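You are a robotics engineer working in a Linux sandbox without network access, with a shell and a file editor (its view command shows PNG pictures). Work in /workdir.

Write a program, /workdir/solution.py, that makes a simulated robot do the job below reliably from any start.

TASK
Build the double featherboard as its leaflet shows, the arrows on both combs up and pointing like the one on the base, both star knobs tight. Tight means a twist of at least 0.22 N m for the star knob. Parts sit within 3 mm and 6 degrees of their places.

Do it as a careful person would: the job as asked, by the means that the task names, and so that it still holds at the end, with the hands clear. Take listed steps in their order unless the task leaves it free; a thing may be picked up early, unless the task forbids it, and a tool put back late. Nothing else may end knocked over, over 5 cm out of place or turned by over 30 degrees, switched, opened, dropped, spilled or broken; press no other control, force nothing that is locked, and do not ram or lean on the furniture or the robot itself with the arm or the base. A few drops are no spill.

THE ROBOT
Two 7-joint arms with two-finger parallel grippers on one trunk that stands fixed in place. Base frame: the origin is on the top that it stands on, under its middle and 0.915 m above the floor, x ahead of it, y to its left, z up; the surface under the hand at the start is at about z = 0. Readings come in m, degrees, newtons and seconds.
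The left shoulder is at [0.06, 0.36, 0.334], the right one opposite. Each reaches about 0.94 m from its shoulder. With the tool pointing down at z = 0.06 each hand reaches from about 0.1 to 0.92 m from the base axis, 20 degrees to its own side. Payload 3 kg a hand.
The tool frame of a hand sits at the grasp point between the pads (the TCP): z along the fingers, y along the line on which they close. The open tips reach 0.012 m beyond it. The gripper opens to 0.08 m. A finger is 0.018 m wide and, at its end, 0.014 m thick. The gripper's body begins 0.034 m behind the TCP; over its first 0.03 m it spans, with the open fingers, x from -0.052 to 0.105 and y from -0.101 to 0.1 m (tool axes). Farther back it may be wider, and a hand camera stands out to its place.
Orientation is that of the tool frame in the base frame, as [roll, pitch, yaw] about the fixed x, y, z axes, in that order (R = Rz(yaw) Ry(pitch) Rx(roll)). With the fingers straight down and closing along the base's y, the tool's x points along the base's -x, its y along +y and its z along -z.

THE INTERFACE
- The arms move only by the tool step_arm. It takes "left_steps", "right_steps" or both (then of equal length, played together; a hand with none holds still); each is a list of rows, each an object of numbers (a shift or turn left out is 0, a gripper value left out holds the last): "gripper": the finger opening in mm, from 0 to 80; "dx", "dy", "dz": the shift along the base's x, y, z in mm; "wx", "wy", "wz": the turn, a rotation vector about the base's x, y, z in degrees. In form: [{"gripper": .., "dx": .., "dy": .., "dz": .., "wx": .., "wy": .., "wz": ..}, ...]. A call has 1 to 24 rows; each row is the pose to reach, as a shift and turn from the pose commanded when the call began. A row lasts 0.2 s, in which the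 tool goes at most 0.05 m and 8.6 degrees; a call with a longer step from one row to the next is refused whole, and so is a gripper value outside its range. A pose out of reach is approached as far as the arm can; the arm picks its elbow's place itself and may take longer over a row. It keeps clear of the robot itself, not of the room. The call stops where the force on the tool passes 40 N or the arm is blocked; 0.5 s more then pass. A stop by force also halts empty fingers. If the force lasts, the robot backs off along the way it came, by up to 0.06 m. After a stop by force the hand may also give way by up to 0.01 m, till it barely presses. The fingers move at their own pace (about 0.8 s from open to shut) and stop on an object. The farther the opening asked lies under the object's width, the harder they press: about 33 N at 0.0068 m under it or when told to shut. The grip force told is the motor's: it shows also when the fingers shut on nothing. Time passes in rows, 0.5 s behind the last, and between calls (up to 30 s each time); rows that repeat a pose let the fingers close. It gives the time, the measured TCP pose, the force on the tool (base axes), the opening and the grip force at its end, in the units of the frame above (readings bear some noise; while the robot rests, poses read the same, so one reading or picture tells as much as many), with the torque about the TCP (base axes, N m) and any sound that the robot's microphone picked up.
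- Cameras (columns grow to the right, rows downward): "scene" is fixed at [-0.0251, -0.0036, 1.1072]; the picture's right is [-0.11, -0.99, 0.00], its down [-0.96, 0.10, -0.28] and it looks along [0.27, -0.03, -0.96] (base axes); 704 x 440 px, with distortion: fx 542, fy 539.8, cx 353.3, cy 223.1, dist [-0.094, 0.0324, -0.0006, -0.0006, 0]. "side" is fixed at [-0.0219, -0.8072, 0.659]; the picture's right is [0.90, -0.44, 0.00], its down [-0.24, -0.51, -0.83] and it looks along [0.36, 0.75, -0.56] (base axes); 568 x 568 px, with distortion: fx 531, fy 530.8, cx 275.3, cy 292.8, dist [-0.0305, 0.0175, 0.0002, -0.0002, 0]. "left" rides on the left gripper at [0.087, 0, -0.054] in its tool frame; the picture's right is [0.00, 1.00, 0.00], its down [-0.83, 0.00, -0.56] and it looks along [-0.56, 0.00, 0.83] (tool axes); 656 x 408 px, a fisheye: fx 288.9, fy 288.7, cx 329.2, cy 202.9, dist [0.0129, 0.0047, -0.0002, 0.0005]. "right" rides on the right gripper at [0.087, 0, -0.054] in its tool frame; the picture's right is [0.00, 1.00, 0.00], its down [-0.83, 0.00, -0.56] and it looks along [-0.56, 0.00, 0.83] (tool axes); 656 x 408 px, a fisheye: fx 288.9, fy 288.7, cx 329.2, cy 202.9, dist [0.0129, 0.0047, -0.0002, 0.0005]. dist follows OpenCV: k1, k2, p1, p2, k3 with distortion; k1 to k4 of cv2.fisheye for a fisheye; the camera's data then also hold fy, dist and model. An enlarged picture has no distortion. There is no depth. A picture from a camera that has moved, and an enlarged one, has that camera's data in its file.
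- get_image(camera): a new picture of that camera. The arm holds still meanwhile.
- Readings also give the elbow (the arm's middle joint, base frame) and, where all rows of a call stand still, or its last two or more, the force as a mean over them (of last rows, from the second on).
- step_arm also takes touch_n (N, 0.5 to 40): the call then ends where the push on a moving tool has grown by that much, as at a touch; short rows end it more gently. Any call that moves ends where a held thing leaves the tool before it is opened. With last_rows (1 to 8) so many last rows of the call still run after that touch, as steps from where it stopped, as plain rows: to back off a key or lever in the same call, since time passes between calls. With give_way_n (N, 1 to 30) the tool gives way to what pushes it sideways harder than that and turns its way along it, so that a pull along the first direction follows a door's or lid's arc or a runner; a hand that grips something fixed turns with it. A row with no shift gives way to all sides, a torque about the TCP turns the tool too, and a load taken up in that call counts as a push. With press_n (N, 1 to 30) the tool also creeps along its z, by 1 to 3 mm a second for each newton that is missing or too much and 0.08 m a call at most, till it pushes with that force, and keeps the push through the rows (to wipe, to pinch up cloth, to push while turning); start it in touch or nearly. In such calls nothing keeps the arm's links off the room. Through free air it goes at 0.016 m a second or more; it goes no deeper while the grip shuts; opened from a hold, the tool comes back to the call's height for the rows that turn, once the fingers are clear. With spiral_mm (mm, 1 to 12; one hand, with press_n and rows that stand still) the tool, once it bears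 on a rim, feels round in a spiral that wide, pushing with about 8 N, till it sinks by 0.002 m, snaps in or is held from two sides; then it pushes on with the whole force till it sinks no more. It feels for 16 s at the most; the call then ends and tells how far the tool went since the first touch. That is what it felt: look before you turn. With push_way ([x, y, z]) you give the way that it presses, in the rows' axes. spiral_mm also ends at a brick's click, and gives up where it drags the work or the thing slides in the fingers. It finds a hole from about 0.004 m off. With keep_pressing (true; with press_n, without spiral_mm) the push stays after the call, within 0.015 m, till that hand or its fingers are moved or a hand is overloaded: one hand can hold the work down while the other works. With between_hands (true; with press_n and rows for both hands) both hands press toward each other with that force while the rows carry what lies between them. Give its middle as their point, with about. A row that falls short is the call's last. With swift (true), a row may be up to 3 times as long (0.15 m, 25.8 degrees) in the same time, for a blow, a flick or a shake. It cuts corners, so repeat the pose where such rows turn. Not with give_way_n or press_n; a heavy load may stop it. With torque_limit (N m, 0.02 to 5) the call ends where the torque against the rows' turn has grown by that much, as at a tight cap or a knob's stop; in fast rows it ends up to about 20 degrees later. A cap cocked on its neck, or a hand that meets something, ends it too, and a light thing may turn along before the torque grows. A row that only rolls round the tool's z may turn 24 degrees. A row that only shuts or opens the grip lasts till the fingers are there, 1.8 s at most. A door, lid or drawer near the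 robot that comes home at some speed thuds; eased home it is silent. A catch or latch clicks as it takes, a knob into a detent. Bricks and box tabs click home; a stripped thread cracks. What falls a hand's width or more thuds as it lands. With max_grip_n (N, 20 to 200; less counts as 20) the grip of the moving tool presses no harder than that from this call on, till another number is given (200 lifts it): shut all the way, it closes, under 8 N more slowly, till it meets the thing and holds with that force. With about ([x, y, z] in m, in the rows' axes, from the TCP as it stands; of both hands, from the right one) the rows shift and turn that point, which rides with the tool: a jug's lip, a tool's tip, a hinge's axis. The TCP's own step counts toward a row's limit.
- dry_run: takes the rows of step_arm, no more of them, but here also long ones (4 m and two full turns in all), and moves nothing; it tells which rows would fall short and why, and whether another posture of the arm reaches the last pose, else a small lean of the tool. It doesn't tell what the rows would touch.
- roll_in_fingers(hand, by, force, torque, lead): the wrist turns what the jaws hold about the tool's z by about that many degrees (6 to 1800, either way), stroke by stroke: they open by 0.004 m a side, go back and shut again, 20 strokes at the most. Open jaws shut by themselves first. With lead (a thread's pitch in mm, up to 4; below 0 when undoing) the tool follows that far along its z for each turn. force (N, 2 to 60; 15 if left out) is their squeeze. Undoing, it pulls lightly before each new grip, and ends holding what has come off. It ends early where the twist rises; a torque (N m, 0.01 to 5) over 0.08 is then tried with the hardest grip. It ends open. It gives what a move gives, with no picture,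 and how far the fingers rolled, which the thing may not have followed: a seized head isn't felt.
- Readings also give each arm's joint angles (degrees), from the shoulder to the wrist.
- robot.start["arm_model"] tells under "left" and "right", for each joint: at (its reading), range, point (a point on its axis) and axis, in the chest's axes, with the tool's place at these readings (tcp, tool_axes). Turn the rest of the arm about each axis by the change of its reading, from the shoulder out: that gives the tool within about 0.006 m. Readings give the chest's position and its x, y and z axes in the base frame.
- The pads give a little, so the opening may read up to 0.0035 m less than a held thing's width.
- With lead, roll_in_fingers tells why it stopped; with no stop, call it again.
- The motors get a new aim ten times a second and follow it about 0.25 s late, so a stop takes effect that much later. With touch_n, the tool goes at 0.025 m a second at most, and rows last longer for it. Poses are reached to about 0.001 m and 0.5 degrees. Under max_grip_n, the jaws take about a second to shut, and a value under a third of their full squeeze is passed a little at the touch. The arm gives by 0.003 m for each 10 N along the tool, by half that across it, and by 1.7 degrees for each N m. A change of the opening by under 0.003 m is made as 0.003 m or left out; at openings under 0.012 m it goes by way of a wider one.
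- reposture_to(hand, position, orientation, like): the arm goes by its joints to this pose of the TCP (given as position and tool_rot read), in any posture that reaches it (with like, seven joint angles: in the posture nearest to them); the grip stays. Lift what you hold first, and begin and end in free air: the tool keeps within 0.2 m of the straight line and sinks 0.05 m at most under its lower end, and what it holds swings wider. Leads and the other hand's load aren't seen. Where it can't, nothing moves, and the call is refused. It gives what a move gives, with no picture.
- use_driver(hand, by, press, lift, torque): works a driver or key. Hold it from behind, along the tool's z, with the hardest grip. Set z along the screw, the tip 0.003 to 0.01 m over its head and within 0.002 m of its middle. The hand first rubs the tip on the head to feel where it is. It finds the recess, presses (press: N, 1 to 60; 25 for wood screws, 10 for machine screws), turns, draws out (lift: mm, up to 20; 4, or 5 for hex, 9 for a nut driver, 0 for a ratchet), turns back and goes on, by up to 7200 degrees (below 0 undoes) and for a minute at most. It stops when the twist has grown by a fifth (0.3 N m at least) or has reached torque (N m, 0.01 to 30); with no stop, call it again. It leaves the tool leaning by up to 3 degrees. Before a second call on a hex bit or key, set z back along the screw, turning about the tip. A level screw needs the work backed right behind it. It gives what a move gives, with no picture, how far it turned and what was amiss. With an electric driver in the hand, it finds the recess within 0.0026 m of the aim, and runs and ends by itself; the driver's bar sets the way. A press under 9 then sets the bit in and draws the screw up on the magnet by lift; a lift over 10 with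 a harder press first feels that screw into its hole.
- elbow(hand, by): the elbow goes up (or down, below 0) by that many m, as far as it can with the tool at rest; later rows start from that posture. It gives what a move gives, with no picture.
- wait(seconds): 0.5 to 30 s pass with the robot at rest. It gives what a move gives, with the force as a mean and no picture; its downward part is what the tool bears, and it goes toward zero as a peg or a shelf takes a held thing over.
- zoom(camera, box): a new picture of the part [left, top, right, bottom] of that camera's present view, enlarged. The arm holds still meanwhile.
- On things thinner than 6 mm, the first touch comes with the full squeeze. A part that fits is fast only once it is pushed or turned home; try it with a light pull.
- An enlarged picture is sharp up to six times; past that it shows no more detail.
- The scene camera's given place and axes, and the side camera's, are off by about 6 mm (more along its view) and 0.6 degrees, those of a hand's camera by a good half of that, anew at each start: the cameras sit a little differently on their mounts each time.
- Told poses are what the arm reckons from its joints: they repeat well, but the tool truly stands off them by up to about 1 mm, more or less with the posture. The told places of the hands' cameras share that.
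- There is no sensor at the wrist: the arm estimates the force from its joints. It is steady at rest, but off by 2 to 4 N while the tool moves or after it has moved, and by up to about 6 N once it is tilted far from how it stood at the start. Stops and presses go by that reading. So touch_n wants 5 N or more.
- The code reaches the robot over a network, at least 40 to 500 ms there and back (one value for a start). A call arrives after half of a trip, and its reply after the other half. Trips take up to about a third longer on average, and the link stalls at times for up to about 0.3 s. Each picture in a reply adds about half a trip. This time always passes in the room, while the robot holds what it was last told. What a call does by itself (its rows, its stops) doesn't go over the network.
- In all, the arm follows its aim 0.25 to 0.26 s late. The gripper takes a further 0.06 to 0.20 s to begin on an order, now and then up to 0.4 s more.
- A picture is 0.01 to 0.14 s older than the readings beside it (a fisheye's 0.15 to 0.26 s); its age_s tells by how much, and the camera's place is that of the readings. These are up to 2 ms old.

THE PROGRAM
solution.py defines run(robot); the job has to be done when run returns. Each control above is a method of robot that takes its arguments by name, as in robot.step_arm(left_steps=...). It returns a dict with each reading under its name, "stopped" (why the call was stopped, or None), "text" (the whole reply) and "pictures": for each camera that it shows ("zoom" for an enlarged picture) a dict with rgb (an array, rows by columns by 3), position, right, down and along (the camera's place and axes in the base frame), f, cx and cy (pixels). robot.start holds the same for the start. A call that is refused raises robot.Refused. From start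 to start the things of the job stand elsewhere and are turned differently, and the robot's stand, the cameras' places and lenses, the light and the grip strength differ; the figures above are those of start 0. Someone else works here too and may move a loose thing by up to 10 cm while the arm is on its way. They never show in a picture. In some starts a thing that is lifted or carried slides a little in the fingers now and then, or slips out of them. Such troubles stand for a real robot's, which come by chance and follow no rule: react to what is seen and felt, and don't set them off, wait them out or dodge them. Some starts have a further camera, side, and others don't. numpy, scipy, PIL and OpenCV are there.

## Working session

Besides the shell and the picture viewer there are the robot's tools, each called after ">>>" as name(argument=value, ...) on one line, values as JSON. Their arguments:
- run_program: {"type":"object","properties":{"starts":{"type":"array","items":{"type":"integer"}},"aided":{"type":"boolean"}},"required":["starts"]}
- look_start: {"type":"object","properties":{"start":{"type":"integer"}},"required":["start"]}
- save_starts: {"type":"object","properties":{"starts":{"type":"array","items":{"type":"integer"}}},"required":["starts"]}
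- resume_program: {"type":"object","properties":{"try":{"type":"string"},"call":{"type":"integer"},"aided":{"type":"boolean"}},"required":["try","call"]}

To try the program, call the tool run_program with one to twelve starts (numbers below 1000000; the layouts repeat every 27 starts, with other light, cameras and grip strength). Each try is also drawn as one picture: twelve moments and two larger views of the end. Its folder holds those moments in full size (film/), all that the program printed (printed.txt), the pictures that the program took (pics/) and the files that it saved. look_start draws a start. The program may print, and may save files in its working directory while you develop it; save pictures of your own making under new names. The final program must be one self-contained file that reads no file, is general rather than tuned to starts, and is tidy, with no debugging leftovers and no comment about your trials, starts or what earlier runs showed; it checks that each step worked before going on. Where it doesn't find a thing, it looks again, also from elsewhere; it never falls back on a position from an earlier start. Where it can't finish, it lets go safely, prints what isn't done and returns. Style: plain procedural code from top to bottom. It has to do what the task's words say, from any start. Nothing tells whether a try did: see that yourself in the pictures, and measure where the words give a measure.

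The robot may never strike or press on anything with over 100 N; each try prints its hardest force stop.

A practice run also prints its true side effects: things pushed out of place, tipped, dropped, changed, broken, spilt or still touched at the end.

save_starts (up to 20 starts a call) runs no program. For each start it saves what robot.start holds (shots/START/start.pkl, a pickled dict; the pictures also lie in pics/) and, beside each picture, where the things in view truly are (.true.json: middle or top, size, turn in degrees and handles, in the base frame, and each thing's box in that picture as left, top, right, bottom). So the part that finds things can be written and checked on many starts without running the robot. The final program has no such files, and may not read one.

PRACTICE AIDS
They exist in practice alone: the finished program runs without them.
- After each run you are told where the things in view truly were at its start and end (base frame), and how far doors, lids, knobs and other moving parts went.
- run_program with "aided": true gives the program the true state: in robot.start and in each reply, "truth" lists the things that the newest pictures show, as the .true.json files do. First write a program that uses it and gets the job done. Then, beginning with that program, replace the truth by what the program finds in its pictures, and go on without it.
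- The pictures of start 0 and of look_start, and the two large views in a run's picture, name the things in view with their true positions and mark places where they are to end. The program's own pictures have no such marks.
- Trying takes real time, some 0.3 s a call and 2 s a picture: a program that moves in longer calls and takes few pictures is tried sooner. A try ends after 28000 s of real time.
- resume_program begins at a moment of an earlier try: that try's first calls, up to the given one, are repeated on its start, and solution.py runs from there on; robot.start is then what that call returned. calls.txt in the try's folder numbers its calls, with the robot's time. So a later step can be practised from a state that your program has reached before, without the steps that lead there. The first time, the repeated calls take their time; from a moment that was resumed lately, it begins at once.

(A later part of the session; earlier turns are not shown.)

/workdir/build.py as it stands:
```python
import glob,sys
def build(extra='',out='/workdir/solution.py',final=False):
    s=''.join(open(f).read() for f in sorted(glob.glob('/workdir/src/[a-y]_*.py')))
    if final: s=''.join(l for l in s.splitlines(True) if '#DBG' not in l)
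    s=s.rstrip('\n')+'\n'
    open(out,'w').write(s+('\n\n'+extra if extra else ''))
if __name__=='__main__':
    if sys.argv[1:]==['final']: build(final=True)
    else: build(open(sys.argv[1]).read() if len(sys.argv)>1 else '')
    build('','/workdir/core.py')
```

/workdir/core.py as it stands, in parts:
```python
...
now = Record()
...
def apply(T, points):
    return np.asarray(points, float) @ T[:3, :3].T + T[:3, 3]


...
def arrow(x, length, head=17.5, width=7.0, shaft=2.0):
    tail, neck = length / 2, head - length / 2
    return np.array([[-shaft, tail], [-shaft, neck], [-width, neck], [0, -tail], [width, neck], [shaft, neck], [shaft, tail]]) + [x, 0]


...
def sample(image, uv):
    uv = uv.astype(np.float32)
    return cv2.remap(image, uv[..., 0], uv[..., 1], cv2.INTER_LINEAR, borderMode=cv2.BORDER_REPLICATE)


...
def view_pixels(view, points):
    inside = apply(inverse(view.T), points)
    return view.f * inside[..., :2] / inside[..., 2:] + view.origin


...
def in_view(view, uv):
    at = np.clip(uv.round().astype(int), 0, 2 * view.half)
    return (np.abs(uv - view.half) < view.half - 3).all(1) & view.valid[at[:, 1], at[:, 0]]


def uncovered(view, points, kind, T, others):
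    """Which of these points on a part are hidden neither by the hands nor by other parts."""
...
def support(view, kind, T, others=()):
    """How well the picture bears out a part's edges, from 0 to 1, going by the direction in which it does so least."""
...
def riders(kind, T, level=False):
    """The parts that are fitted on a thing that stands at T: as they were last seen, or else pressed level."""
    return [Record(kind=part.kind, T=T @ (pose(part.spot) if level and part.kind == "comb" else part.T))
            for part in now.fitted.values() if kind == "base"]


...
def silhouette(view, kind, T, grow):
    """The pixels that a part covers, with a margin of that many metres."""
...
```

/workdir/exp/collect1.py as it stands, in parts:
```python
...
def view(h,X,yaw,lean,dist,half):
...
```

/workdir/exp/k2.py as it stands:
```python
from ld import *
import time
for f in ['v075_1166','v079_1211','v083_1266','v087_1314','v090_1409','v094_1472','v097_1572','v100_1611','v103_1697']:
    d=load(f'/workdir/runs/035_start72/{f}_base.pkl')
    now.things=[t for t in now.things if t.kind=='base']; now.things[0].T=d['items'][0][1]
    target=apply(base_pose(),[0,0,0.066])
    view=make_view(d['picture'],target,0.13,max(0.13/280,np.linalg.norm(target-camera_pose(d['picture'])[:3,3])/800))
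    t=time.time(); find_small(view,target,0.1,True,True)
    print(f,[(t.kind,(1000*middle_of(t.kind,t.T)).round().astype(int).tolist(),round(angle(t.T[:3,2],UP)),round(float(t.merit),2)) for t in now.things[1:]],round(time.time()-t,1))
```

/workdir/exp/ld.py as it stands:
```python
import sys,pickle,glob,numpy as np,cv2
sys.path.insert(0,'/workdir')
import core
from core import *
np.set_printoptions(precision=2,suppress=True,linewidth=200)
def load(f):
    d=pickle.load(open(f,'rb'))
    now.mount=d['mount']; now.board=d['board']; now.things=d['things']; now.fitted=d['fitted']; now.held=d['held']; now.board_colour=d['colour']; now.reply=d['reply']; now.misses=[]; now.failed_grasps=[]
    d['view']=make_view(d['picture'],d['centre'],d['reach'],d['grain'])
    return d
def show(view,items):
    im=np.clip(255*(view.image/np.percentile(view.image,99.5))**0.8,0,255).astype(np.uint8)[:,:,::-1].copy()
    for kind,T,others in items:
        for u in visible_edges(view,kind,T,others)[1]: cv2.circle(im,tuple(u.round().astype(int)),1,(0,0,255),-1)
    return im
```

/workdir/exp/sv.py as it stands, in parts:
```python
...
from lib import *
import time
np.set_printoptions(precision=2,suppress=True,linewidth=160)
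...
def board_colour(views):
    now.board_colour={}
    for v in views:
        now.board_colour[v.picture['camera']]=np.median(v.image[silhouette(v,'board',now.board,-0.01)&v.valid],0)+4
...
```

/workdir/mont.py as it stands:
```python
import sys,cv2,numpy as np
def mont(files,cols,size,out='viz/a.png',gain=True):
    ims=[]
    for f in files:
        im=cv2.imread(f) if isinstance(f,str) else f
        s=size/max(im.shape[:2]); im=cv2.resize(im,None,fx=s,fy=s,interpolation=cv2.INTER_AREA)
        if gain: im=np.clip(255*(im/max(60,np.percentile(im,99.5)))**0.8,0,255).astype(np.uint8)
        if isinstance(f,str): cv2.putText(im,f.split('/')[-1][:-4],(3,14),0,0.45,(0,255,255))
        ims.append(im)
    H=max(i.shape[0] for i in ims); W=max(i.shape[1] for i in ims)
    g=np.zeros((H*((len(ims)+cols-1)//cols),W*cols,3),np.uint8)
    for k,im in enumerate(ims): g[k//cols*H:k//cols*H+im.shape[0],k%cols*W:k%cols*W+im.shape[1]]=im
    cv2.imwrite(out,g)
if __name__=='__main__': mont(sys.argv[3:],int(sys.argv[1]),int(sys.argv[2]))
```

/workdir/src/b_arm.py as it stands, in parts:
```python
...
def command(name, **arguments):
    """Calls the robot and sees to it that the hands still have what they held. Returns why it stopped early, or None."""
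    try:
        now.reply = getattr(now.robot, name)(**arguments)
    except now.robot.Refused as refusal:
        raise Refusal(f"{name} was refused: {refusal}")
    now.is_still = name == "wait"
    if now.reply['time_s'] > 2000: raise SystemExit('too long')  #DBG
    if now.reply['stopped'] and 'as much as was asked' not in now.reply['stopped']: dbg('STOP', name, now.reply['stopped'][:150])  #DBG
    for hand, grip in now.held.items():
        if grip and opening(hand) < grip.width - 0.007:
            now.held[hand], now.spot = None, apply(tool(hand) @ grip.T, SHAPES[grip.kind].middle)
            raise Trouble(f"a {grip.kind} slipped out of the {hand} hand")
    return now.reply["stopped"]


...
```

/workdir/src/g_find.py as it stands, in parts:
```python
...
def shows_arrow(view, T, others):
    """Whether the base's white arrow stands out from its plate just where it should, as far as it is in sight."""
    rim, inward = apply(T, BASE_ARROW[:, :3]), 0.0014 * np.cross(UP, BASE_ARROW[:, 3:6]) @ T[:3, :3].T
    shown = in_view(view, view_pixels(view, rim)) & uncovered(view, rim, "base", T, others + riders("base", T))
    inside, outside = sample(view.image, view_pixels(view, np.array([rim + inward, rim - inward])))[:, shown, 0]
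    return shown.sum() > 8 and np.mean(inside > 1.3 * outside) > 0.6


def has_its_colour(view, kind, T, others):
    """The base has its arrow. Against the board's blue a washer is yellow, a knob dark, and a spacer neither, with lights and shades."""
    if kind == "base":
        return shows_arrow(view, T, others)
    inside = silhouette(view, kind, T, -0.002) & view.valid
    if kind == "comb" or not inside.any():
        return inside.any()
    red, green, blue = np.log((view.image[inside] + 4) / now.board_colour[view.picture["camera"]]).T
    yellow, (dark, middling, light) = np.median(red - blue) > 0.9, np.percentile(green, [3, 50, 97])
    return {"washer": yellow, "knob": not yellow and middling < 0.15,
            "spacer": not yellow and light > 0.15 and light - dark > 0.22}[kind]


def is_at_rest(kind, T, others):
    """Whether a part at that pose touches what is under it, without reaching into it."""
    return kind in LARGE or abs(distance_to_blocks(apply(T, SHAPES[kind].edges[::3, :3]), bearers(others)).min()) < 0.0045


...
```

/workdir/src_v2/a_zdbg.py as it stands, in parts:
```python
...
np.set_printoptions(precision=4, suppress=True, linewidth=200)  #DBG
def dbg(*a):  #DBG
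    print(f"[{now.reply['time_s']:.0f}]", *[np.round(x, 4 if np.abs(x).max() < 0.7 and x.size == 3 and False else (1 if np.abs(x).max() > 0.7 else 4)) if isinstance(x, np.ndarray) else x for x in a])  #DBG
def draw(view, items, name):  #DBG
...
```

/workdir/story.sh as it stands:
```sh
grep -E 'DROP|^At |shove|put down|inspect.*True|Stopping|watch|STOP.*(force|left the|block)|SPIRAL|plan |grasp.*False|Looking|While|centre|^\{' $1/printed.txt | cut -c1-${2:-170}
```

```bash
cd /workdir/exp; export OMP_NUM_THREADS=1 OPENBLAS_NUM_THREADS=1; sed -i 's/^import time$/import time,types/' sv.py; (timeout 570 python3 s7.py > s7.txt 2>&1 &) ; cat > k4.py <<'EOF'
from ld import *
import random
rows={'knob':[],'plate':[]}
for r in sorted(glob.glob('/workdir/runs/03[2-5]_*')):
    for name,kind in (('hover','knob'),('base','plate')):
        n=0
        for f in sorted(glob.glob(f'{r}/v*_{name}.pkl')):
            d=pickle.load(open(f,'rb')); k,T,others=d['items'][0]
            if kind=='knob' and k!='knob': continue
            d=load(f); v=d['view']
            if v.picture['camera'] not in now.board_colour or support(v,k,T,others)<0.35: continue
            if kind=='knob': px=v.image[silhouette(v,k,T,-0.002)&v.valid]
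            else:
                P=apply(T,[[x,y,0.016] for x in (-0.055,-0.045,-0.03) for y in (-0.075,-0.06,0.06,0.075)]); uv=view_pixels(v,P); ok=in_view(v,uv)&uncovered(v,P,'base',T,others+riders('base',T))
                if ok.sum()<4: continue
                px=sample(v.image,uv[ok][None])[0]
            R,G,B=np.log((px+4)/now.board_colour[v.picture['camera']]).T
            rows[kind].append([np.median(G),np.median(R-B),np.median(G-(R+B)/2)]); n+=1
            if n>=3: break
for k,v in rows.items(): print(k,len(v)); print(np.percentile(v,[0,5,50,95,100],axis=0))
EOF
python3 k4.py
```

```text
knob 46
[[-1.38  0.19 -0.07]
 [-1.08  0.22 -0.05]
 [-0.75  0.36 -0.02]
 [-0.3   0.46 -0.  ]
 [-0.09  0.52 -0.  ]]
plate 51
[[-0.73  0.07 -0.03]
 [-0.41  0.24  0.06]
 [-0.07  0.35  0.12]
 [ 0.19  0.42  0.14]
 [ 0.3   0.42  0.14]]
```

```bash
cd /workdir; export OMP_NUM_THREADS=1 OPENBLAS_NUM_THREADS=1; python3 - <<'EOF'
p='src/g_find.py'; s=open(p).read()
old=s[s.index('def has_its_colour('):s.index('def is_at_rest(')]
new='''def has_its_colour(view, kind, T, others):
    """The base has its arrow. Against the board's blue, a washer is yellow, a knob dark grey, and a spacer has lights and shades."""
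    if kind == "base":
        return shows_arrow(view, T, others)
    inside = silhouette(view, kind, T, -0.002) & view.valid
    if kind == "comb" or not inside.any():
        return inside.any()
    red, green, blue = np.log((view.image[inside] + 4) / now.board_colour[view.picture["camera"]]).T
    is_yellow, is_green = np.median(red - blue) > 0.9, np.median(green - (red + blue) / 2) > 0.06
    dark, middling, light = np.percentile(green, [3, 50, 97])
    return {"washer": is_yellow, "knob": not is_yellow and not is_green and middling < 0.15,
            "spacer": not is_yellow and light > 0.15 and light - dark > 0.22}[kind]


'''
open(p,'w').write(s.replace(old,new))
EOF
sleep 200; cat exp/s7.txt; python3 build.py; cd exp; python3 k2.py
```

```text
13
28 23 s0.60/1 s0.77/2 w0.90/0 w0.83/0 c0.59/1 c0.57/1 k0.55/1 k0.55/0 b0.41/2 []
30 28 s0.63/1 s0.75/2 w0.95/2 w0.87/2 c0.61/1 c0.68/2 k0.51/2 k0.55/2 b0.39/2 []
37 19 s0.67/1 s0.71/2 w0.92/1 w0.77/1 c0.61/2 c0.53/2 k0.43/1 k0.65/1 b0.34/4 []
33 25 s0.66/2 s0.78/3 w0.95/2 w0.84/1 c0.59/3 c0.57/4 k0.63/2 k0.51/1 b0.34/3 []
35 22 s0.55/1 s0.57/2 w0.94/1 w0.77/1 c0.55/3 c0.49/4 k0.46/1 k0.44/1 b0.30/2 []
36 27 s0.74/1 s0.73/1 w0.96/1 w0.91/1 c0.58/1 c0.60/1 k0.51/1 k0.64/1 b0.36/1 []
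38 20 s0.52/1 s0.74/1 w0.94/1 w0.83/0 c0.60/1 c0.57/1 k0.69/1 k0.49/1 b0.33/0 []
40 22 s0.76/2 s0.67/3 w0.91/3 w0.89/3 c0.65/3 c0.59/2 TILT170vs180 k0.58/3 k0.78/3 b0.40/2 []
43 23 s0.77/1 s0.66/1 w0.97/1 w0.88/1 c0.61/2 c0.56/1 k0.77/2 k0.62/1 b0.36/2 []
v075_1166 [('knob', [253, 10, 102], 89, 0.39)] 21.2
v079_1211 [('knob', [249, 10, 93], 91, 0.3)] 14.8
v083_1266 [('knob', [258, 11, 94], 90, 0.48)] 15.7
v087_1314 [('knob', [250, 10, 93], 91, 0.31)] 17.5
v090_1409 [('knob', [253, 11, 93], 91, 0.31)] 18.0
v094_1472 [('knob', [257, 11, 95], 89, 0.43)] 17.0
v097_1572 [('knob', [259, 11, 92], 92, 0.55)] 14.8
v100_1611 [('knob', [257, 11, 95], 90, 0.34)] 13.0
v103_1697 [('knob', [258, 12, 92], 93, 0.53)] 12.6
```

```bash
cd /workdir; cat exp/s7.txt | tail -4; python3 - <<'EOF'
p='src/a_zdbg.py'; s=open(p).read()
s=s.replace('''def dbg(*a):  #DBG
    print(f"[{now.reply['time_s']:.0f}]",''','''import builtins  #DBG
def log(*a):  #DBG
    with open('log.txt', 'a') as f: builtins.print(*a, file=f)  #DBG
def print(*a, **k): log(*a); builtins.print(*a, **k)  #DBG
def dbg(*a):  #DBG
    log(f"[{now.reply['time_s']:.0f}]",''')
open(p,'w').write(s)
p='src/b_arm.py'; s=open(p).read()
s=s.replace("> 2000: raise","> 3000: raise"); open(p,'w').write(s)
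EOF
sed -i 's#\$1/printed.txt#$(ls $1/log.txt $1/printed.txt 2>/dev/null | head -1)#' story.sh; python3 build.py; rm -rf src_v3; cp -r src src_v3; df -h /workdir | tail -1; du -sh runs
```

```text
44 24 s0.91/1 s0.66/0 w0.94/0 w0.87/0 c0.58/1 c0.54/1 k0.51/1 k0.55/0 b0.35/1 []
49 21 s0.57/1 s0.92/3 TILT9vs0 w0.94/1 w0.87/2 c0.59/1 c0.59/1 k0.66/2 k0.52/2 b0.34/2 []
50 17 s0.40/2 s0.45/2 w0.90/1 w0.69/1 c0.61/1 c0.62/1 k0.57/1 k0.54/1 b0.36/0 []
52 25 s0.62/1 s0.69/2 w0.94/1 w0.79/1 c0.52/2 c0.59/2 TILT172vs180 k0.46/2 k0.45/1 b0.37/1 []
/dev/vda        252G  8.9G   73G  11% /
7.3G	runs
```

>>> run_program(starts=[128,129,132,134,113,115,117,120])

```text
start 128: the program ran to its end; ended at 1319 s after 777 calls; force stops 0; side effects: none; picture: runs/036_start128/film.png
truly, at the start (base frame, m): maple featherboard comb middle [0.235, 0.334, 0.027], turned -90.0 degrees; aluminium spacer middle [0.429, -0.085, 0.022], turned -52.0 degrees; brass washer middle [0.22, -0.135, 0.021], turned 180.0 degrees; maple featherboard comb middle [0.365, 0.334, 0.027], turned -90.0 degrees; aluminium spacer middle [0.164, -0.071, 0.022], turned -31.0 degrees; brass washer middle [0.31, -0.135, 0.021], turned 180.0 degrees; star knob middle [0.39, -0.003, 0.024], turned -178.0 degrees; star knob middle [0.24, -0.274, 0.024], turned 62.0 degrees; trivet leaflet middle [0.581, -0.1, 0.133], turned -90.0 degrees; featherboard leaflet middle [0.582, 0.353, 0.133], turned -90.0 degrees; blue kit board middle [0.31, 0.1, 0.01], turned -90.0 degrees; ear defenders middle [0.53, -0.416, 0.041], turned -90.0 degrees; featherboard base middle [0.237, 0.1, 0.051], turned -90.0 degrees
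truly, at the end (base frame, m): maple featherboard comb middle [0.275, 0.099, 0.035], turned -91.0 degrees; aluminium spacer middle [0.261, 0.145, 0.052], turned -82.0 degrees; brass washer middle [0.261, 0.145, 0.077], turned -32.0 degrees; maple featherboard comb middle [0.276, 0.098, 0.069], turned -92.0 degrees; aluminium spacer middle [0.26, 0.055, 0.052], turned 36.0 degrees; brass washer middle [0.26, 0.055, 0.077], turned 151.0 degrees; star knob middle [0.26, 0.055, 0.09], turned -159.0 degrees; star knob middle [0.205, -0.399, 0.012], turned -39.0 degrees; fixings box latch middle [0.414, -0.591, 0.141], turned to 0.0 degrees (shut 0.0, open 100.0); steel bench weight middle [0.27, -0.541, 0.101], turned -90.0 degrees; featherboard leaflet middle [0.582, 0.353, 0.133], turned -90.0 degrees; ear defenders middle [0.53, -0.416, 0.041], turned -90.0 degrees; dowel box lid middle [0.27, -0.541, 0.068], turned -96.0 degrees; hinge middle [0.48, -0.645, 0.093], turned -90.0 degrees; fixings box lid middle [0.48, -0.741, 0.15], turned -90.0 degrees; dowel box middle [0.27, -0.541, 0.03], turned -96.0 degrees
truly, parts that move: fixings box latch turns from 0 (shut) to 100 (open) degrees: 0 at the start, 0 to 0 on the way, 0 at the end
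At the lower comb: a comb slipped out of the right hand
At the second spacer: a spacer slipped out of the left hand
At the first knob: the knob is not where it was
At the first knob: the knob is not where it was
At the first knob: the knob is not where it was
At the first knob: the knob cannot be fitted as it sits in the hand
At the second knob: the left hand got no proper hold of a knob
At the second knob: the right hand got no proper hold of a knob
At the second knob: the right hand got no proper hold of a knob
At the second knob: the left hand got no proper hold of a knob
At the second knob: the knob can neither be taken nor pushed clear
At the second knob: the knob can neither be taken nor pushed clear
At the second knob: the knob can neither be taken nor pushed clear
At the second knob: the knob can neither be taken nor pushed clear
At the second knob: the knob can neither be taken nor pushed clear
At the second knob: the knob can neither be taken nor pushed clear
At the second knob: the knob can neither be taken nor pushed clear
At the second knob: the knob can neither be taken nor pushed clear
At the second knob: the knob can neither be taken nor pushed clear
At the second knob: the knob can neither be taken nor pushed clear
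Stopping: the second knob kept going wrong
Not done: the second knob is not fitted, the second knob is not tight

start 129: the program ran to its end; ended at 841 s after 517 calls; force stops 0; side effects: none; picture: runs/036_start129/film.png
truly, at the start (base frame, m): maple featherboard comb middle [0.235, 0.334, 0.027], turned -90.0 degrees; aluminium spacer middle [0.16, -0.032, 0.022], turned -111.0 degrees; brass washer middle [0.22, -0.135, 0.021], turned 180.0 degrees; maple featherboard comb middle [0.365, 0.334, 0.027], turned -90.0 degrees; aluminium spacer middle [0.243, -0.217, 0.022], turned -165.0 degrees; brass washer middle [0.31, -0.135, 0.021], turned 180.0 degrees; star knob middle [0.375, -0.11, 0.024], turned 17.0 degrees; star knob middle [0.418, -0.013, 0.024], turned -64.0 degrees; featherboard leaflet middle [0.583, 0.346, 0.133], turned -88.0 degrees; trivet leaflet middle [0.581, -0.1, 0.133], turned -90.0 degrees; ear defenders middle [0.53, -0.416, 0.041], turned -90.0 degrees; blue kit board middle [0.31, 0.1, 0.01], turned -90.0 degrees; fixings box latch middle [0.414, -0.591, 0.141], turned to 0.0 degrees (shut 0.0, open 100.0); featherboard base middle [0.237, 0.1, 0.051], turned -90.0 degrees; hinge middle [0.48, -0.645, 0.093], turned -90.0 degrees; steel bench weight middle [0.27, -0.541, 0.101], turned -90.0 degrees
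truly, at the end (base frame, m): maple featherboard comb middle [0.274, 0.099, 0.035], turned -91.0 degrees; aluminium spacer middle [0.259, 0.055, 0.052], turned -141.0 degrees; brass washer middle [0.261, 0.144, 0.077], turned -5.0 degrees; maple featherboard comb middle [0.275, 0.098, 0.069], turned -93.0 degrees; aluminium spacer middle [0.261, 0.145, 0.052], turned -46.0 degrees; brass washer middle [0.259, 0.055, 0.077], turned -119.0 degrees; star knob middle [0.259, 0.055, 0.09], turned -165.0 degrees; star knob middle [0.261, 0.145, 0.09], turned 146.0 degrees; fixings box latch middle [0.414, -0.591, 0.141], turned to 0.0 degrees (shut 0.0, open 100.0); steel bench weight middle [0.27, -0.541, 0.101], turned -90.0 degrees; featherboard leaflet middle [0.583, 0.346, 0.133], turned -88.0 degrees; ear defenders middle [0.53, -0.416, 0.041], turned -90.0 degrees; dowel box lid middle [0.27, -0.541, 0.068], turned -96.0 degrees; hinge middle [0.48, -0.645, 0.093], turned -90.0 degrees; fixings box lid middle [0.48, -0.741, 0.15], turned -90.0 degrees; dowel box middle [0.27, -0.541, 0.03], turned -96.0 degrees
truly, parts that move: fixings box latch turns from 0 (shut) to 100 (open) degrees: 0 at the start, 0 to 0 on the way, 0 at the end
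The featherboard is built and both knobs are tight.

start 132: the program ran to its end; ended at 1039 s after 570 calls; force stops 0; side effects: none; picture: runs/036_start132/film.png
truly, at the start (base frame, m): maple featherboard comb middle [0.285, 0.234, 0.027], turned -90.0 degrees; aluminium spacer middle [0.192, -0.107, 0.01], turned 74.0 degrees; brass washer middle [0.27, -0.235, 0.021], turned 180.0 degrees; maple featherboard comb middle [0.415, 0.234, 0.027], turned -90.0 degrees; aluminium spacer middle [0.456, -0.117, 0.022], turned 13.0 degrees; brass washer middle [0.36, -0.235, 0.021], turned 180.0 degrees; star knob middle [0.207, -0.264, 0.024], turned 12.0 degrees; star knob middle [0.229, -0.17, 0.024], turned -164.0 degrees; featherboard leaflet middle [0.631, 0.24, 0.133], turned -90.0 degrees; ear defenders middle [0.58, -0.516, 0.041], turned -90.0 degrees; blue kit board middle [0.36, 0.0, 0.01], turned -90.0 degrees; trivet leaflet middle [0.631, -0.2, 0.133], turned -90.0 degrees; fixings box latch middle [0.464, -0.691, 0.141], turned to 0.0 degrees (shut 0.0, open 100.0); steel bench weight middle [0.32, -0.641, 0.101], turned -90.0 degrees; featherboard base middle [0.287, 0.0, 0.051], turned -90.0 degrees; dowel box lid middle [0.32, -0.641, 0.068], turned -96.0 degrees
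truly, at the end (base frame, m): maple featherboard comb middle [0.321, 0.001, 0.035], turned -90.0 degrees; aluminium spacer middle [0.306, -0.043, 0.052], turned 74.0 degrees; brass washer middle [0.306, 0.046, 0.077], turned -153.0 degrees; maple featherboard comb middle [0.322, 0.001, 0.069], turned -92.0 degrees; aluminium spacer middle [0.306, 0.047, 0.052], turned 74.0 degrees; brass washer middle [0.306, -0.043, 0.077], turned -136.0 degrees; star knob middle [0.307, 0.047, 0.09], turned 111.0 degrees; star knob middle [0.307, -0.043, 0.09], turned 165.0 degrees; fixings box latch middle [0.464, -0.691, 0.141], turned to 0.0 degrees (shut 0.0, open 100.0); steel bench weight middle [0.32, -0.641, 0.101], turned -90.0 degrees; ear defenders middle [0.58, -0.516, 0.041], turned -90.0 degrees; dowel box lid middle [0.32, -0.641, 0.068], turned -96.0 degrees; featherboard leaflet middle [0.631, 0.24, 0.133], turned -90.0 degrees; trivet leaflet middle [0.631, -0.2, 0.133], turned -90.0 degrees; dowel box middle [0.32, -0.641, 0.03], turned -96.0 degrees
truly, parts that move: fixings box latch turns from 0 (shut) to 100 (open) degrees: 0 at the start, 0 to 0 on the way, 0 at the end
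At the first spacer: the right hand got no proper hold of a spacer
At the upper comb: a comb slipped out of the left hand
The featherboard is built and both knobs are tight.

start 134: the program ran to its end; ended at 842 s after 521 calls; force stops 0; side effects: none; picture: runs/036_start134/film.png
truly, at the start (base frame, m): maple featherboard comb middle [0.285, 0.234, 0.027], turned -90.0 degrees; aluminium spacer middle [0.401, -0.092, 0.022], turned 145.0 degrees; brass washer middle [0.27, -0.235, 0.021], turned 180.0 degrees; maple featherboard comb middle [0.415, 0.234, 0.027], turned -90.0 degrees; aluminium spacer middle [0.484, 0.095, 0.022], turned -78.0 degrees; brass washer middle [0.36, -0.235, 0.021], turned 180.0 degrees; star knob middle [0.458, -0.2, 0.024], turned 5.0 degrees; star knob middle [0.194, -0.174, 0.012], turned -80.0 degrees; featherboard leaflet middle [0.631, 0.24, 0.133], turned -90.0 degrees; trivet leaflet middle [0.631, -0.2, 0.133], turned -90.0 degrees; ear defenders middle [0.58, -0.516, 0.041], turned -90.0 degrees; blue kit board middle [0.36, 0.0, 0.01], turned -90.0 degrees; featherboard base middle [0.287, 0.0, 0.051], turned -90.0 degrees; steel bench weight middle [0.32, -0.641, 0.101], turned -90.0 degrees; fixings box latch middle [0.464, -0.691, 0.141], turned to 0.0 degrees (shut 0.0, open 100.0)
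truly, at the end (base frame, m): maple featherboard comb middle [0.323, 0.001, 0.035], turned -90.0 degrees; aluminium spacer middle [0.31, -0.044, 0.052], turned -170.0 degrees; brass washer middle [0.309, -0.044, 0.077], turned 48.0 degrees; maple featherboard comb middle [0.324, 0.0, 0.069], turned -91.0 degrees; aluminium spacer middle [0.308, 0.046, 0.052], turned -77.0 degrees; brass washer middle [0.308, 0.046, 0.077], turned -153.0 degrees; star knob middle [0.309, -0.044, 0.09], turned -179.0 degrees; star knob middle [0.309, 0.046, 0.09], turned 51.0 degrees; fixings box latch middle [0.464, -0.691, 0.141], turned to 0.0 degrees (shut 0.0, open 100.0); steel bench weight middle [0.32, -0.641, 0.101], turned -90.0 degrees; ear defenders middle [0.58, -0.516, 0.041], turned -90.0 degrees; dowel box lid middle [0.32, -0.641, 0.068], turned -96.0 degrees; featherboard leaflet middle [0.631, 0.24, 0.133], turned -90.0 degrees; trivet leaflet middle [0.631, -0.2, 0.133], turned -90.0 degrees; dowel box middle [0.32, -0.641, 0.03], turned -96.0 degrees
truly, parts that move: fixings box latch turns from 0 (shut) to 100 (open) degrees: 0 at the start, 0 to 0 on the way, 0 at the end
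At the second spacer: the right hand got no proper hold of a spacer
The featherboard is built and both knobs are tight.

start 113: the program ran to its end; ended at 783 s after 469 calls; force stops 0; side effects: none; picture: runs/036_start113/film.png
truly, at the start (base frame, m): maple featherboard comb middle [0.235, 0.284, 0.027], turned -90.0 degrees; aluminium spacer middle [0.455, -0.032, 0.022], turned 143.0 degrees; brass washer middle [0.22, -0.185, 0.021], turned 180.0 degrees; maple featherboard comb middle [0.365, 0.284, 0.027], turned -90.0 degrees; aluminium spacer middle [0.313, -0.287, 0.022], turned 113.0 degrees; brass washer middle [0.31, -0.185, 0.021], turned 180.0 degrees; star knob middle [0.393, -0.298, 0.024], turned 76.0 degrees; star knob middle [0.446, -0.088, 0.024], turned -107.0 degrees; fixings box latch middle [0.414, -0.641, 0.141], turned to 0.0 degrees (shut 0.0, open 100.0); ear defenders middle [0.53, -0.466, 0.041], turned -90.0 degrees; trivet leaflet middle [0.581, -0.15, 0.133], turned -90.0 degrees; featherboard leaflet middle [0.581, 0.29, 0.133], turned -90.0 degrees; hinge middle [0.48, -0.695, 0.093], turned -90.0 degrees; steel bench weight middle [0.27, -0.591, 0.101], turned -90.0 degrees; dowel box lid middle [0.27, -0.591, 0.068], turned -96.0 degrees; blue kit board middle [0.31, 0.05, 0.01], turned -90.0 degrees
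truly, at the end (base frame, m): maple featherboard comb middle [0.275, 0.05, 0.035], turned -90.0 degrees; aluminium spacer middle [0.26, 0.006, 0.052], turned 112.0 degrees; brass washer middle [0.26, 0.096, 0.077], turned 161.0 degrees; maple featherboard comb middle [0.274, 0.051, 0.069], turned -90.0 degrees; aluminium spacer middle [0.26, 0.096, 0.052], turned -171.0 degrees; brass washer middle [0.26, 0.006, 0.077], turned -167.0 degrees; star knob middle [0.261, 0.096, 0.09], turned -88.0 degrees; star knob middle [0.26, 0.006, 0.09], turned 73.0 degrees; fixings box latch middle [0.414, -0.641, 0.141], turned to 0.0 degrees (shut 0.0, open 100.0); ear defenders middle [0.53, -0.466, 0.041], turned -90.0 degrees; featherboard leaflet middle [0.581, 0.29, 0.133], turned -90.0 degrees; steel bench weight middle [0.27, -0.591, 0.101], turned -90.0 degrees; dowel box lid middle [0.27, -0.591, 0.068], turned -96.0 degrees; hinge middle [0.48, -0.695, 0.093], turned -90.0 degrees; dowel box middle [0.27, -0.591, 0.03], turned -96.0 degrees; trivet leaflet middle [0.581, -0.15, 0.133], turned -90.0 degrees
truly, parts that move: fixings box latch turns from 0 (shut) to 100 (open) degrees: 0 at the start, 0 to 0 on the way, 0 at the end
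The featherboard is built and both knobs are tight.

start 115: the program ran to its end; ended at 889 s after 523 calls; force stops 0; side effects: none; picture: runs/036_start115/film.png
truly, at the start (base frame, m): maple featherboard comb middle [0.285, 0.334, 0.027], turned -90.0 degrees; aluminium spacer middle [0.319, -0.016, 0.022], turned 31.0 degrees; brass washer middle [0.27, -0.135, 0.021], turned 180.0 degrees; maple featherboard comb middle [0.415, 0.334, 0.027], turned -90.0 degrees; aluminium spacer middle [0.325, 0.229, 0.022], turned 37.0 degrees; brass washer middle [0.36, -0.135, 0.021], turned 180.0 degrees; star knob middle [0.239, -0.27, 0.024], turned -1.0 degrees; star knob middle [0.433, 0.012, 0.024], turned 38.0 degrees; trivet leaflet middle [0.631, -0.1, 0.133], turned -90.0 degrees; featherboard leaflet middle [0.638, 0.361, 0.133], turned -91.0 degrees; ear defenders middle [0.58, -0.416, 0.041], turned -90.0 degrees
truly, at the end (base frame, m): maple featherboard comb middle [0.324, 0.1, 0.035], turned -90.0 degrees; aluminium spacer middle [0.31, 0.055, 0.052], turned 42.0 degrees; brass washer middle [0.31, 0.145, 0.077], turned -1.0 degrees; maple featherboard comb middle [0.326, 0.099, 0.069], turned -91.0 degrees; aluminium spacer middle [0.31, 0.145, 0.052], turned -68.0 degrees; brass washer middle [0.31, 0.056, 0.077], turned -132.0 degrees; star knob middle [0.311, 0.055, 0.09], turned 113.0 degrees; star knob middle [0.31, 0.145, 0.09], turned -155.0 degrees; fixings box latch middle [0.464, -0.591, 0.141], turned to 0.0 degrees (shut 0.0, open 100.0); steel bench weight middle [0.32, -0.541, 0.101], turned -90.0 degrees; dowel box lid middle [0.32, -0.541, 0.068], turned -96.0 degrees; ear defenders middle [0.58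, -0.416, 0.041], turned -90.0 degrees; featherboard leaflet middle [0.638, 0.361, 0.133], turned -91.0 degrees; dowel box middle [0.32, -0.541, 0.03], turned -96.0 degrees; fixings box lid middle [0.53, -0.741, 0.15], turned -90.0 degrees; clear fixings box middle [0.525, -0.74, 0.111], turned -90.0 degrees
truly, parts that move: fixings box latch turns from 0 (shut) to 100 (open) degrees: 0 at the start, 0 to 0 on the way, 0 at the end
At the second spacer: the right hand got no proper hold of a spacer
The featherboard is built and both knobs are tight.

start 117: the program ran to its end; ended at 945 s after 542 calls; force stops 0; side effects: none; picture: runs/036_start117/film.png
truly, at the start (base frame, m): maple featherboard comb middle [0.235, 0.334, 0.027], turned -90.0 degrees; aluminium spacer middle [0.419, 0.208, 0.022], turned 130.0 degrees; brass washer middle [0.22, -0.135, 0.021], turned 180.0 degrees; maple featherboard comb middle [0.365, 0.334, 0.027], turned -90.0 degrees; aluminium spacer middle [0.162, 0.237, 0.022], turned 18.0 degrees; brass washer middle [0.31, -0.135, 0.021], turned 180.0 degrees; star knob middle [0.349, -0.274, 0.024], turned -2.0 degrees; star knob middle [0.37, -0.157, 0.024], turned -123.0 degrees; featherboard leaflet middle [0.581, 0.34, 0.133], turned -90.0 degrees; trivet leaflet middle [0.581, -0.1, 0.133], turned -90.0 degrees; ear defenders middle [0.53, -0.416, 0.041], turned -90.0 degrees; blue kit board middle [0.31, 0.1, 0.01], turned -90.0 degrees
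truly, at the end (base frame, m): maple featherboard comb middle [0.274, 0.098, 0.035], turned -91.0 degrees; aluminium spacer middle [0.261, 0.145, 0.052], turned 23.0 degrees; brass washer middle [0.259, 0.055, 0.077], turned -169.0 degrees; maple featherboard comb middle [0.275, 0.099, 0.069], turned -92.0 degrees; aluminium spacer middle [0.259, 0.055, 0.052], turned -69.0 degrees; brass washer middle [0.261, 0.144, 0.077], turned -169.0 degrees; star knob middle [0.261, 0.145, 0.09], turned 91.0 degrees; star knob middle [0.259, 0.055, 0.09], turned 15.0 degrees; fixings box latch middle [0.414, -0.591, 0.141], turned to 0.0 degrees (shut 0.0, open 100.0); steel bench weight middle [0.27, -0.541, 0.101], turned -90.0 degrees; featherboard leaflet middle [0.581, 0.34, 0.133], turned -90.0 degrees; ear defenders middle [0.53, -0.416, 0.041], turned -90.0 degrees; dowel box lid middle [0.27, -0.541, 0.068], turned -96.0 degrees; hinge middle [0.48, -0.645, 0.093], turned -90.0 degrees; fixings box lid middle [0.48, -0.741, 0.15], turned -90.0 degrees; dowel box middle [0.27, -0.541, 0.03], turned -96.0 degrees
truly, parts that move: fixings box latch turns from 0 (shut) to 100 (open) degrees: 0 at the start, 0 to 0 on the way, 0 at the end
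At the lower comb: a comb slipped out of the right hand
The featherboard is built and both knobs are tight.

start 120: the program ran to its end; ended at 1033 s after 507 calls; force stops 0; side effects: none; picture: runs/036_start120/film.png
truly, at the start (base frame, m): maple featherboard comb middle [0.285, 0.334, 0.027], turned -90.0 degrees; aluminium spacer middle [0.306, -0.054, 0.022], turned 155.0 degrees; brass washer middle [0.27, -0.135, 0.021], turned 180.0 degrees; maple featherboard comb middle [0.415, 0.334, 0.027], turned -90.0 degrees; aluminium spacer middle [0.215, 0.165, 0.022], turned -5.0 degrees; brass washer middle [0.36, -0.135, 0.021], turned 180.0 degrees; star knob middle [0.394, -0.003, 0.024], turned 92.0 degrees; star knob middle [0.298, -0.294, 0.012], turned -100.0 degrees; trivet leaflet middle [0.631, -0.1, 0.133], turned -90.0 degrees; featherboard leaflet middle [0.634, 0.34, 0.133], turned -90.0 degrees; blue kit board middle [0.36, 0.1, 0.01], turned -90.0 degrees; featherboard base middle [0.287, 0.1, 0.051], turned -90.0 degrees; ear defenders middle [0.58, -0.416, 0.041], turned -90.0 degrees
truly, at the end (base frame, m): maple featherboard comb middle [0.325, 0.097, 0.035], turned -90.0 degrees; aluminium spacer middle [0.311, 0.144, 0.052], turned 78.0 degrees; brass washer middle [0.311, 0.144, 0.077], turned -135.0 degrees; maple featherboard comb middle [0.324, 0.098, 0.069], turned -92.0 degrees; aluminium spacer middle [0.31, 0.053, 0.052], turned 11.0 degrees; brass washer middle [0.31, 0.054, 0.077], turned -138.0 degrees; star knob middle [0.311, 0.144, 0.09], turned -41.0 degrees; star knob middle [0.31, 0.054, 0.09], turned -70.0 degrees; fixings box latch middle [0.464, -0.591, 0.141], turned to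 0.0 degrees (shut 0.0, open 100.0); steel bench weight middle [0.32, -0.541, 0.101], turned -90.0 degrees; dowel box lid middle [0.32, -0.541, 0.068], turned -96.0 degrees; ear defenders middle [0.58, -0.416, 0.041], turned -90.0 degrees; featherboard leaflet middle [0.634, 0.34, 0.133], turned -90.0 degrees; dowel box middle [0.32, -0.541, 0.03], turned -96.0 degrees; fixings box lid middle [0.53, -0.741, 0.15], turned -90.0 degrees; clear fixings box middle [0.524, -0.74, 0.111], turned -90.0 degrees
truly, parts that move: fixings box latch turns from 0 (shut) to 100 (open) degrees: 0 at the start, 0 to 0 on the way, 0 at the end
At the second knob: the knob is not where it was
The featherboard is built and both knobs are tight.
```

```bash
cd /workdir; awk '/first knob/ && !f {f=1} f' runs/036_start128/log.txt | grep -v "stroke\|STOP.*torque\|\] base " | cut -c1-230 | head -90; grep -n -B12 -m1 "At the first knob" runs/036_start128/log.txt | cut -c1-230; grep -m2 scan runs/036_start128/log.txt | cut -c1-600
```

```text
At the first knob: the knob is not where it was
[437] scan right [ 0.2386 -0.2783  0.012 ] [('base', [237, 100, 28], 0, 0.51), ('knob', [390, -3, 24], 1, 0.52), ('knob', [242, -361, 12], 180, 0.47)]
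[437] plan right knob plan_fitting lean 1 yaw -28 cost 0 66
[454] hover right knob 0.17 then 0.17 colour True at [ 0.3897 -0.0178  0.0274] moved [ -0.5 -14.6   3.6] tilt 51
At the first knob: the knob is not where it was
[459] scan right [ 0.3903 -0.0031  0.012 ] [('knob', [242, -361, 12], 180, 0.47), ('base', [237, 99, 28], 0, 0.54)]
[477] inspect left first knob 0.08 False off [-0.  -0.2  4.4] tilt 0.1 yaw 37.2
[477] on top left [('base', [236, 100, 28], 0, 0.54)]
[496] scan left [0.2844 0.29   0.012 ] [('knob', [242, -361, 12], 180, 0.47), ('base', [236, 98, 28], 0, 0.39)]
[516] scan right [ 0.2848 -0.15    0.012 ] [('knob', [242, -361, 12], 180, 0.47), ('base', [236, 98, 28], 0, 0.39)]
[533] scan left [ 0.1096  0.0998 -0.    ] [('knob', [242, -361, 12], 180, 0.47), ('base', [237, 99, 28], 0, 0.56)]
[541] inspect left first knob 0.10 False off [ 0.2 -0.2  8.5] tilt 0.1 yaw 8.1
[541] on top left [('base', [237, 99, 28], 0, 0.56)]
[555] scan right [ 0.2601 -0.4    -0.    ] [('base', [237, 99, 28], 0, 0.56), ('knob', [241, -361, 12], 180, 0.66)]
[564] scan left [0.3092 0.55   0.    ] [('base', [237, 99, 28], 0, 0.56), ('knob', [241, -361, 12], 180, 0.66)]
[578] scan left [0.2896 0.1    0.012 ] [('knob', [241, -361, 12], 180, 0.66), ('base', [238, 99, 28], 0, 0.63)]
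[590] inspect right first knob 0.08 False off [0.1 0.  3.7] tilt 0.0 yaw 25.8
[590] on top right [('base', [237, 100, 28], 0, 0.63)]
[606] scan right [ 0.2898 -0.18    0.012 ] [('knob', [241, -361, 12], 180, 0.66), ('base', [237, 100, 28], 0, 0.63), ('knob', [394, -19, 27], 51, 0.37)]
[606] plan right knob plan_setting_down lean 2 yaw 46 cost 56 159
[636] hover right knob 0.19 then 0.19 colour True at [ 0.3923 -0.0191  0.0272] moved [-1.5 -0.2  0.6] tilt 51
At the first knob: the knob is not where it was
[641] scan right [ 0.3938 -0.0189  0.012 ] [('knob', [241, -361, 12], 180, 0.66), ('base', [237, 99, 28], 0, 0.6)]
[657] inspect left first knob 0.08 False off [-0.0159 -0.0037 -0.3136] tilt 0.0 yaw 25.2
[657] on top left [('base', [236, 100, 28], 0, 0.6)]
[678] scan left [0.2844 0.29   0.012 ] [('knob', [241, -361, 12], 180, 0.66), ('base', [236, 98, 28], 0, 0.41)]
[696] scan right [ 0.2848 -0.15    0.012 ] [('knob', [241, -361, 12], 180, 0.66), ('base', [236, 98, 28], 0, 0.41)]
[715] scan left [ 0.1096  0.0998 -0.    ] [('knob', [241, -361, 12], 180, 0.66), ('base', [237, 99, 28], 0, 0.56)]
[723] inspect left first knob 0.11 False off [-0.2 -0.   3.9] tilt 0.1 yaw 1.5
[723] on top left [('base', [237, 99, 28], 0, 0.56)]
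[739] scan right [ 0.2601 -0.4    -0.    ] [('base', [237, 99, 28], 0, 0.56), ('knob', [241, -361, 12], 180, 0.66)]
[750] scan left [0.3092 0.55   0.    ] [('base', [237, 99, 28], 0, 0.56), ('knob', [241, -361, 12], 180, 0.66)]
[765] scan left [0.2896 0.1    0.012 ] [('knob', [241, -361, 12], 180, 0.66), ('base', [237, 99, 28], 0, 0.61)]
[776] inspect right first knob 0.08 False off [ 0.  -0.   3.1] tilt 0.0 yaw 33.0
[776] on top right [('base', [237, 100, 28], 0, 0.61)]
[789] scan right [ 0.2898 -0.18    0.012 ] [('knob', [241, -361, 12], 180, 0.66), ('base', [237, 100, 28], 0, 0.61), ('knob', [390, -21, 27], 26, 0.34)]
[789] plan right knob plan_fitting lean 22 yaw 89 cost 44 150
[820] hover right knob 0.28 then 0.28 colour True at [ 0.3897 -0.0205  0.027 ] moved [-0.6999  0.2473 -0.0091] tilt 27
[831] grasp right knob True opening 0.0357 off [0.3704 0.0676 0.0935]
[841] held right knob 0.14 0.49 shift [-1.2  0.5  0.7] turn [  1.6 -20.7  -0.6]
At the first knob: the knob cannot be fitted as it sits in the hand
[844] held right knob 0.62 0.62 shift [ 0.0152 -0.1788 -0.1733] turn [0.9 0.  0.7]
[844] put down right knob tilt 3 at [ 0.3097 -0.06    0.0244] lean 24
[862] scan left [0.2599 0.0999 0.012 ] [('knob', [241, -361, 12], 180, 0.66), ('base', [237, 99, 28], 0, 0.45), ('knob', [310, -62, 24], 1, 0.65)]
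[875] inspect left first knob 0.09 False off [0.1 0.  8.7] tilt 0.0 yaw 16.0
[875] on top left [('base', [237, 100, 28], 0, 0.45)]
[875] plan right knob plan_fitting lean 1 yaw 60 cost 0 72
[882] hover right knob 0.62 then 0.63 colour True at [ 0.3103 -0.0607  0.024 ] moved [0.3 1.1 0. ] tilt 0
[892] grasp right knob True opening 0.035 off [-0.1507 -0.3804 -0.2743]
[900] held right knob 0.20 0.45 shift [-3.3  0.6  0.7] turn [ 0.1  0.4 -1.3]
[900] fitting right yaw 0 drop 0 cost -46
[909] over the stud [-0.   0.1  4.8]
[912] lowered [  0.6 -45.2  73.2] stopped in row 8 (right hand): the force on the tool changed by as much as was asked; the commanded pose now lies on the row's line, as far along as the tool got
[922] inspect right first knob 0.57 True off [-0.1  0.4  6.7] tilt 0.2 yaw 26.7
[926] inspect right first knob 0.60 True off [-0.2  0.2  6.6] tilt 0.2 yaw 26.5
[1090] wring True [39 33 50 39 36 43 45 47] [360 363 363 363 366 366 366 366 369] idle -0.11 force [0.4, -3.1, 16.0] 19.6
[1098] inspect right first knob 0.61 True off [-0.2484  0.232  -0.4182] tilt 0.1 yaw -8.7
[1098] watch 0.71 [ 0.6135  0.0117 -0.3159] tilt 0.2 yaw -2.0
[1098] plan left knob plan_handover lean 35 yaw 54 cost 110 433
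[1112] hover left knob 0.47 then 0.45 colour True at [ 0.2414 -0.3609  0.012 ] moved [0.1459 0.4336 0.2117] tilt 180
[1124] grasp left knob True opening 0.0 off [-0.4143  0.1359  0.0627]
At the second knob: the left hand got no proper hold of a knob
[1136] scan right [ 0.2412 -0.3613  0.012 ] [('base', [237, 100, 28], 0, 0.45), ('knob', [226, -381, 12], 180, 0.59)]
[1136] plan right knob plan_setting_down lean 48 yaw 54 cost 136 412
[1148] hover right knob 0.43 then 0.42 colour True at [ 0.2251 -0.3819  0.012 ] moved [-0.5877 -0.4433  0.3909] tilt 180
[1158] grasp right knob False opening 0.0375 off [-0.5  0.6  5.2]
At the second knob: the right hand got no proper hold of a knob
[1165] scan right [ 0.2257 -0.3815  0.012 ] [('base', [237, 100, 28], 0, 0.45), ('knob', [225, -381, 12], 180, 0.66)]
[1165] plan right knob plan_setting_down lean 48 yaw 53 cost 136 410
[1177] hover right knob 0.43 then 0.42 colour True at [ 0.2244 -0.3816  0.012 ] moved [-0.6192 -0.5244  0.2926] tilt 180
[1186] grasp right knob False opening 0.0372 off [-1.4  0.2  4.4]
At the second knob: the right hand got no proper hold of a knob
[1193] scan right [ 0.225 -0.381  0.012] [('base', [237, 100, 28], 0, 0.45), ('knob', [225, -381, 12], 180, 0.67)]
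[1193] plan left knob plan_setting_down lean 48 yaw 53 cost 136 601
[1209] hover left knob 0.42 then 0.42 colour True at [ 0.2246 -0.381   0.012 ] moved [-0.4375  0.3829  0.3374] tilt 180
[1218] grasp left knob True opening 0.0 off [ 1.1  0.1 -0. ]
At the second knob: the left hand got no proper hold of a knob
[1228] scan right [ 0.225  -0.3814  0.012 ] [('base', [237, 100, 28], 0, 0.45), ('knob', [204, -399, 12], 180, 0.6)]
At the second knob: the knob can neither be taken nor pushed clear
[1240] scan right [ 0.2043 -0.3994  0.012 ] [('base', [237, 100, 28], 0, 0.45), ('knob', [204, -400, 12], 180, 0.61)]
At the second knob: the knob can neither be taken nor pushed clear
[1240] scan right [ 0.2041 -0.3995  0.012 ] [('base', [237, 100, 28], 0, 0.45), ('knob', [204, -400, 12], 180, 0.63)]
At the second knob: the knob can neither be taken nor pushed clear
[1240] scan right [ 0.2041 -0.3995  0.012 ] [('base', [237, 100, 28], 0, 0.45), ('knob', [204, -400, 12], 180, 0.62)]
At the second knob: the knob can neither be taken nor pushed clear
[1240] scan right [ 0.2041 -0.3995  0.012 ] [('base', [237, 100, 28], 0, 0.45), ('knob', [204, -400, 12], 180, 0.63)]
At the second knob: the knob can neither be taken nor pushed clear
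[1240] scan right [ 0.2041 -0.3995  0.012 ] [('base', [237, 100, 28], 0, 0.45), ('knob', [204, -400, 12], 180, 0.63)]
At the second knob: the knob can neither be taken nor pushed clear
[1240] scan right [ 0.2041 -0.3995  0.012 ] [('base', [237, 100, 28], 0, 0.45), ('knob', [204, -400, 12], 180, 0.63)]
88-[384] hover right washer 0.72 then 0.71 colour True at [ 0.3104 -0.1321  0.021 ] moved [0.5 3.2 0.1] tilt 0
89-[393] grasp right washer True opening 0.0232 off [-0.3  4.6 -1. ]
90-[403] base right 0.44 at [0.2593 0.0997 0.0118] moved [-0.4  1.2 -0. ] yaw -0.1
91-[403] held right washer 0.80 0.80 shift [0.5607 0.5704 0.6943] turn [-0.4742 -0.4527 -0.0134]
92-[403] fitting right yaw 0 drop 0.006 cost 66
93-[408] over the stud [ 0.3 -0.6  5. ]
94-[411] lowered [ -0.3 -45.3  70.7] None
95-[412] seated [  0.  -45.1  69.2] goal 0.07 None
96-[416] base right 0.59 at [0.2595 0.0999 0.0119] moved [0.2062 0.1735 0.0411] yaw 0.4
97-[416] inspect right second washer 0.84 True off [0.3 0.2 1.1] tilt 6.6 yaw -0.0
98-[416] plan left knob plan_fitting lean 10 yaw -118 cost 195 374
99-[427] hover left knob 0.12 then 0.12 colour False at [ 0.2417 -0.2673  0.0268] moved [ 3.1 11.  14.6] tilt 53
100:At the first knob: the knob is not where it was
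[6] scan left [0.279 0.294 0.012] [('comb', [365, 334, 27], 179, 0.59), ('comb', [235, 334, 27], 1, 0.78), ('base', [236, 98, 28], 0, 0.51)]
[22] scan right [ 0.2831 -0.153   0.012 ] [('comb', [365, 334, 27], 179, 0.59), ('comb', [235, 334, 27], 1, 0.78), ('base', [236, 98, 28], 0, 0.51), ('knob', [239, -278, 12], 4, 0.64), ('washer', [310, -135, 21], 0, 0.9), ('spacer', [429, -85, 22], 1, 0.78), ('knob', [390, -3, 24], 1, 0.52), ('spacer', [164, -72, 22], 1, 0.68), ('washer', [220, -135, 21], 0, 0.94)]
```

```bash
cd /workdir; R=runs/036_start128; ls $R/*hover.jpg | tail -12 | tr '\n' ' '; python3 mont.py 4 360 $(ls $R/*hover.jpg | tail -9); sh story.sh $R 170 | head -24
```

```text
runs/036_start128/v023_267_hover.jpg runs/036_start128/v031_339_hover.jpg runs/036_start128/v036_384_hover.jpg runs/036_start128/v041_427_hover.jpg runs/036_start128/v042_454_hover.jpg runs/036_start128/v052_636_hover.jpg runs/036_start128/v062_820_hover.jpg runs/036_start128/v069_882_hover.jpg runs/036_start128/v079_1112_hover.jpg runs/036_start128/v080_1148_hover.jpg runs/036_start128/v081_1177_hover.jpg runs/036_start128/v082_1209_hover.jpg [22] plan right comb plan_fitting lean 22 yaw 90 cost 96 280
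[51] STOP step_arm stopped in row 4 (right hand): the held thing left the tool; the commanded pose is now the measured one
At the lower comb: a comb slipped out of the right hand
[60] plan right comb plan_fitting lean 22 yaw -91 cost 96 314
[118] centre [ 0.2  0.6 15.9] -0.6557958158305096
[123] inspect right lower comb 0.75 True off [0.8 0.3 1.7] tilt 9.2 yaw 0.0
[123] plan right spacer plan_fitting lean 0 yaw 30 cost 3 111
[162] inspect right first spacer 0.65 True off [0.2202 0.0393 0.0502] tilt 0.1 yaw -0.0
[162] plan left spacer plan_fitting lean 0 yaw -135 cost 0 160
[186] STOP step_arm stopped in row 5 (left hand): the held thing left the tool; the commanded pose is now the measured one
At the second spacer: a spacer slipped out of the left hand
[208] plan left spacer plan_fitting lean 0 yaw -75 cost 0 160
[246] SPIRAL {} [  0.4 -45.2  77.5] [] [-2.3, -1.1, 6.6]
[247] SPIRAL {} [  0.3 -45.1  73.6] [] [-0.3, -1.5, 3.0]
[256] inspect left second spacer 0.71 True off [0.3338 0.4695 0.0404] tilt 0.2 yaw -0.0
[256] plan left comb plan_handover lean 0 yaw 90 cost 0 395
[324] centre [-0.6 -0.4 49.8] 0.1452613476686576
[328] inspect right upper comb 0.74 True off [ 0.4 -0.4  2.6] tilt 13.7 yaw -0.1
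[328] plan left washer plan_fitting lean 1 yaw -150 cost 27 340
[368] SPIRAL {} [ 0.2 45.  80.1] [] [0.4, 0.5, 9.4]
[370] SPIRAL {} [ 0.3 44.9 80.1] [] [0.4, 0.6, 9.5]
[374] SPIRAL {'spiral_mm': 3} [-1.1 45.8 68.8] ['the left tool went since the first touch: [-0.0016, 0.0009, -0.0113]'] [0.5, -0.7, 3.9]
[378] inspect left first washer 0.68 True off [0.5 0.4 2.2] tilt 13.2 yaw -0.0
[378] plan right washer plan_fitting lean 0 yaw -30 cost 27 230
```

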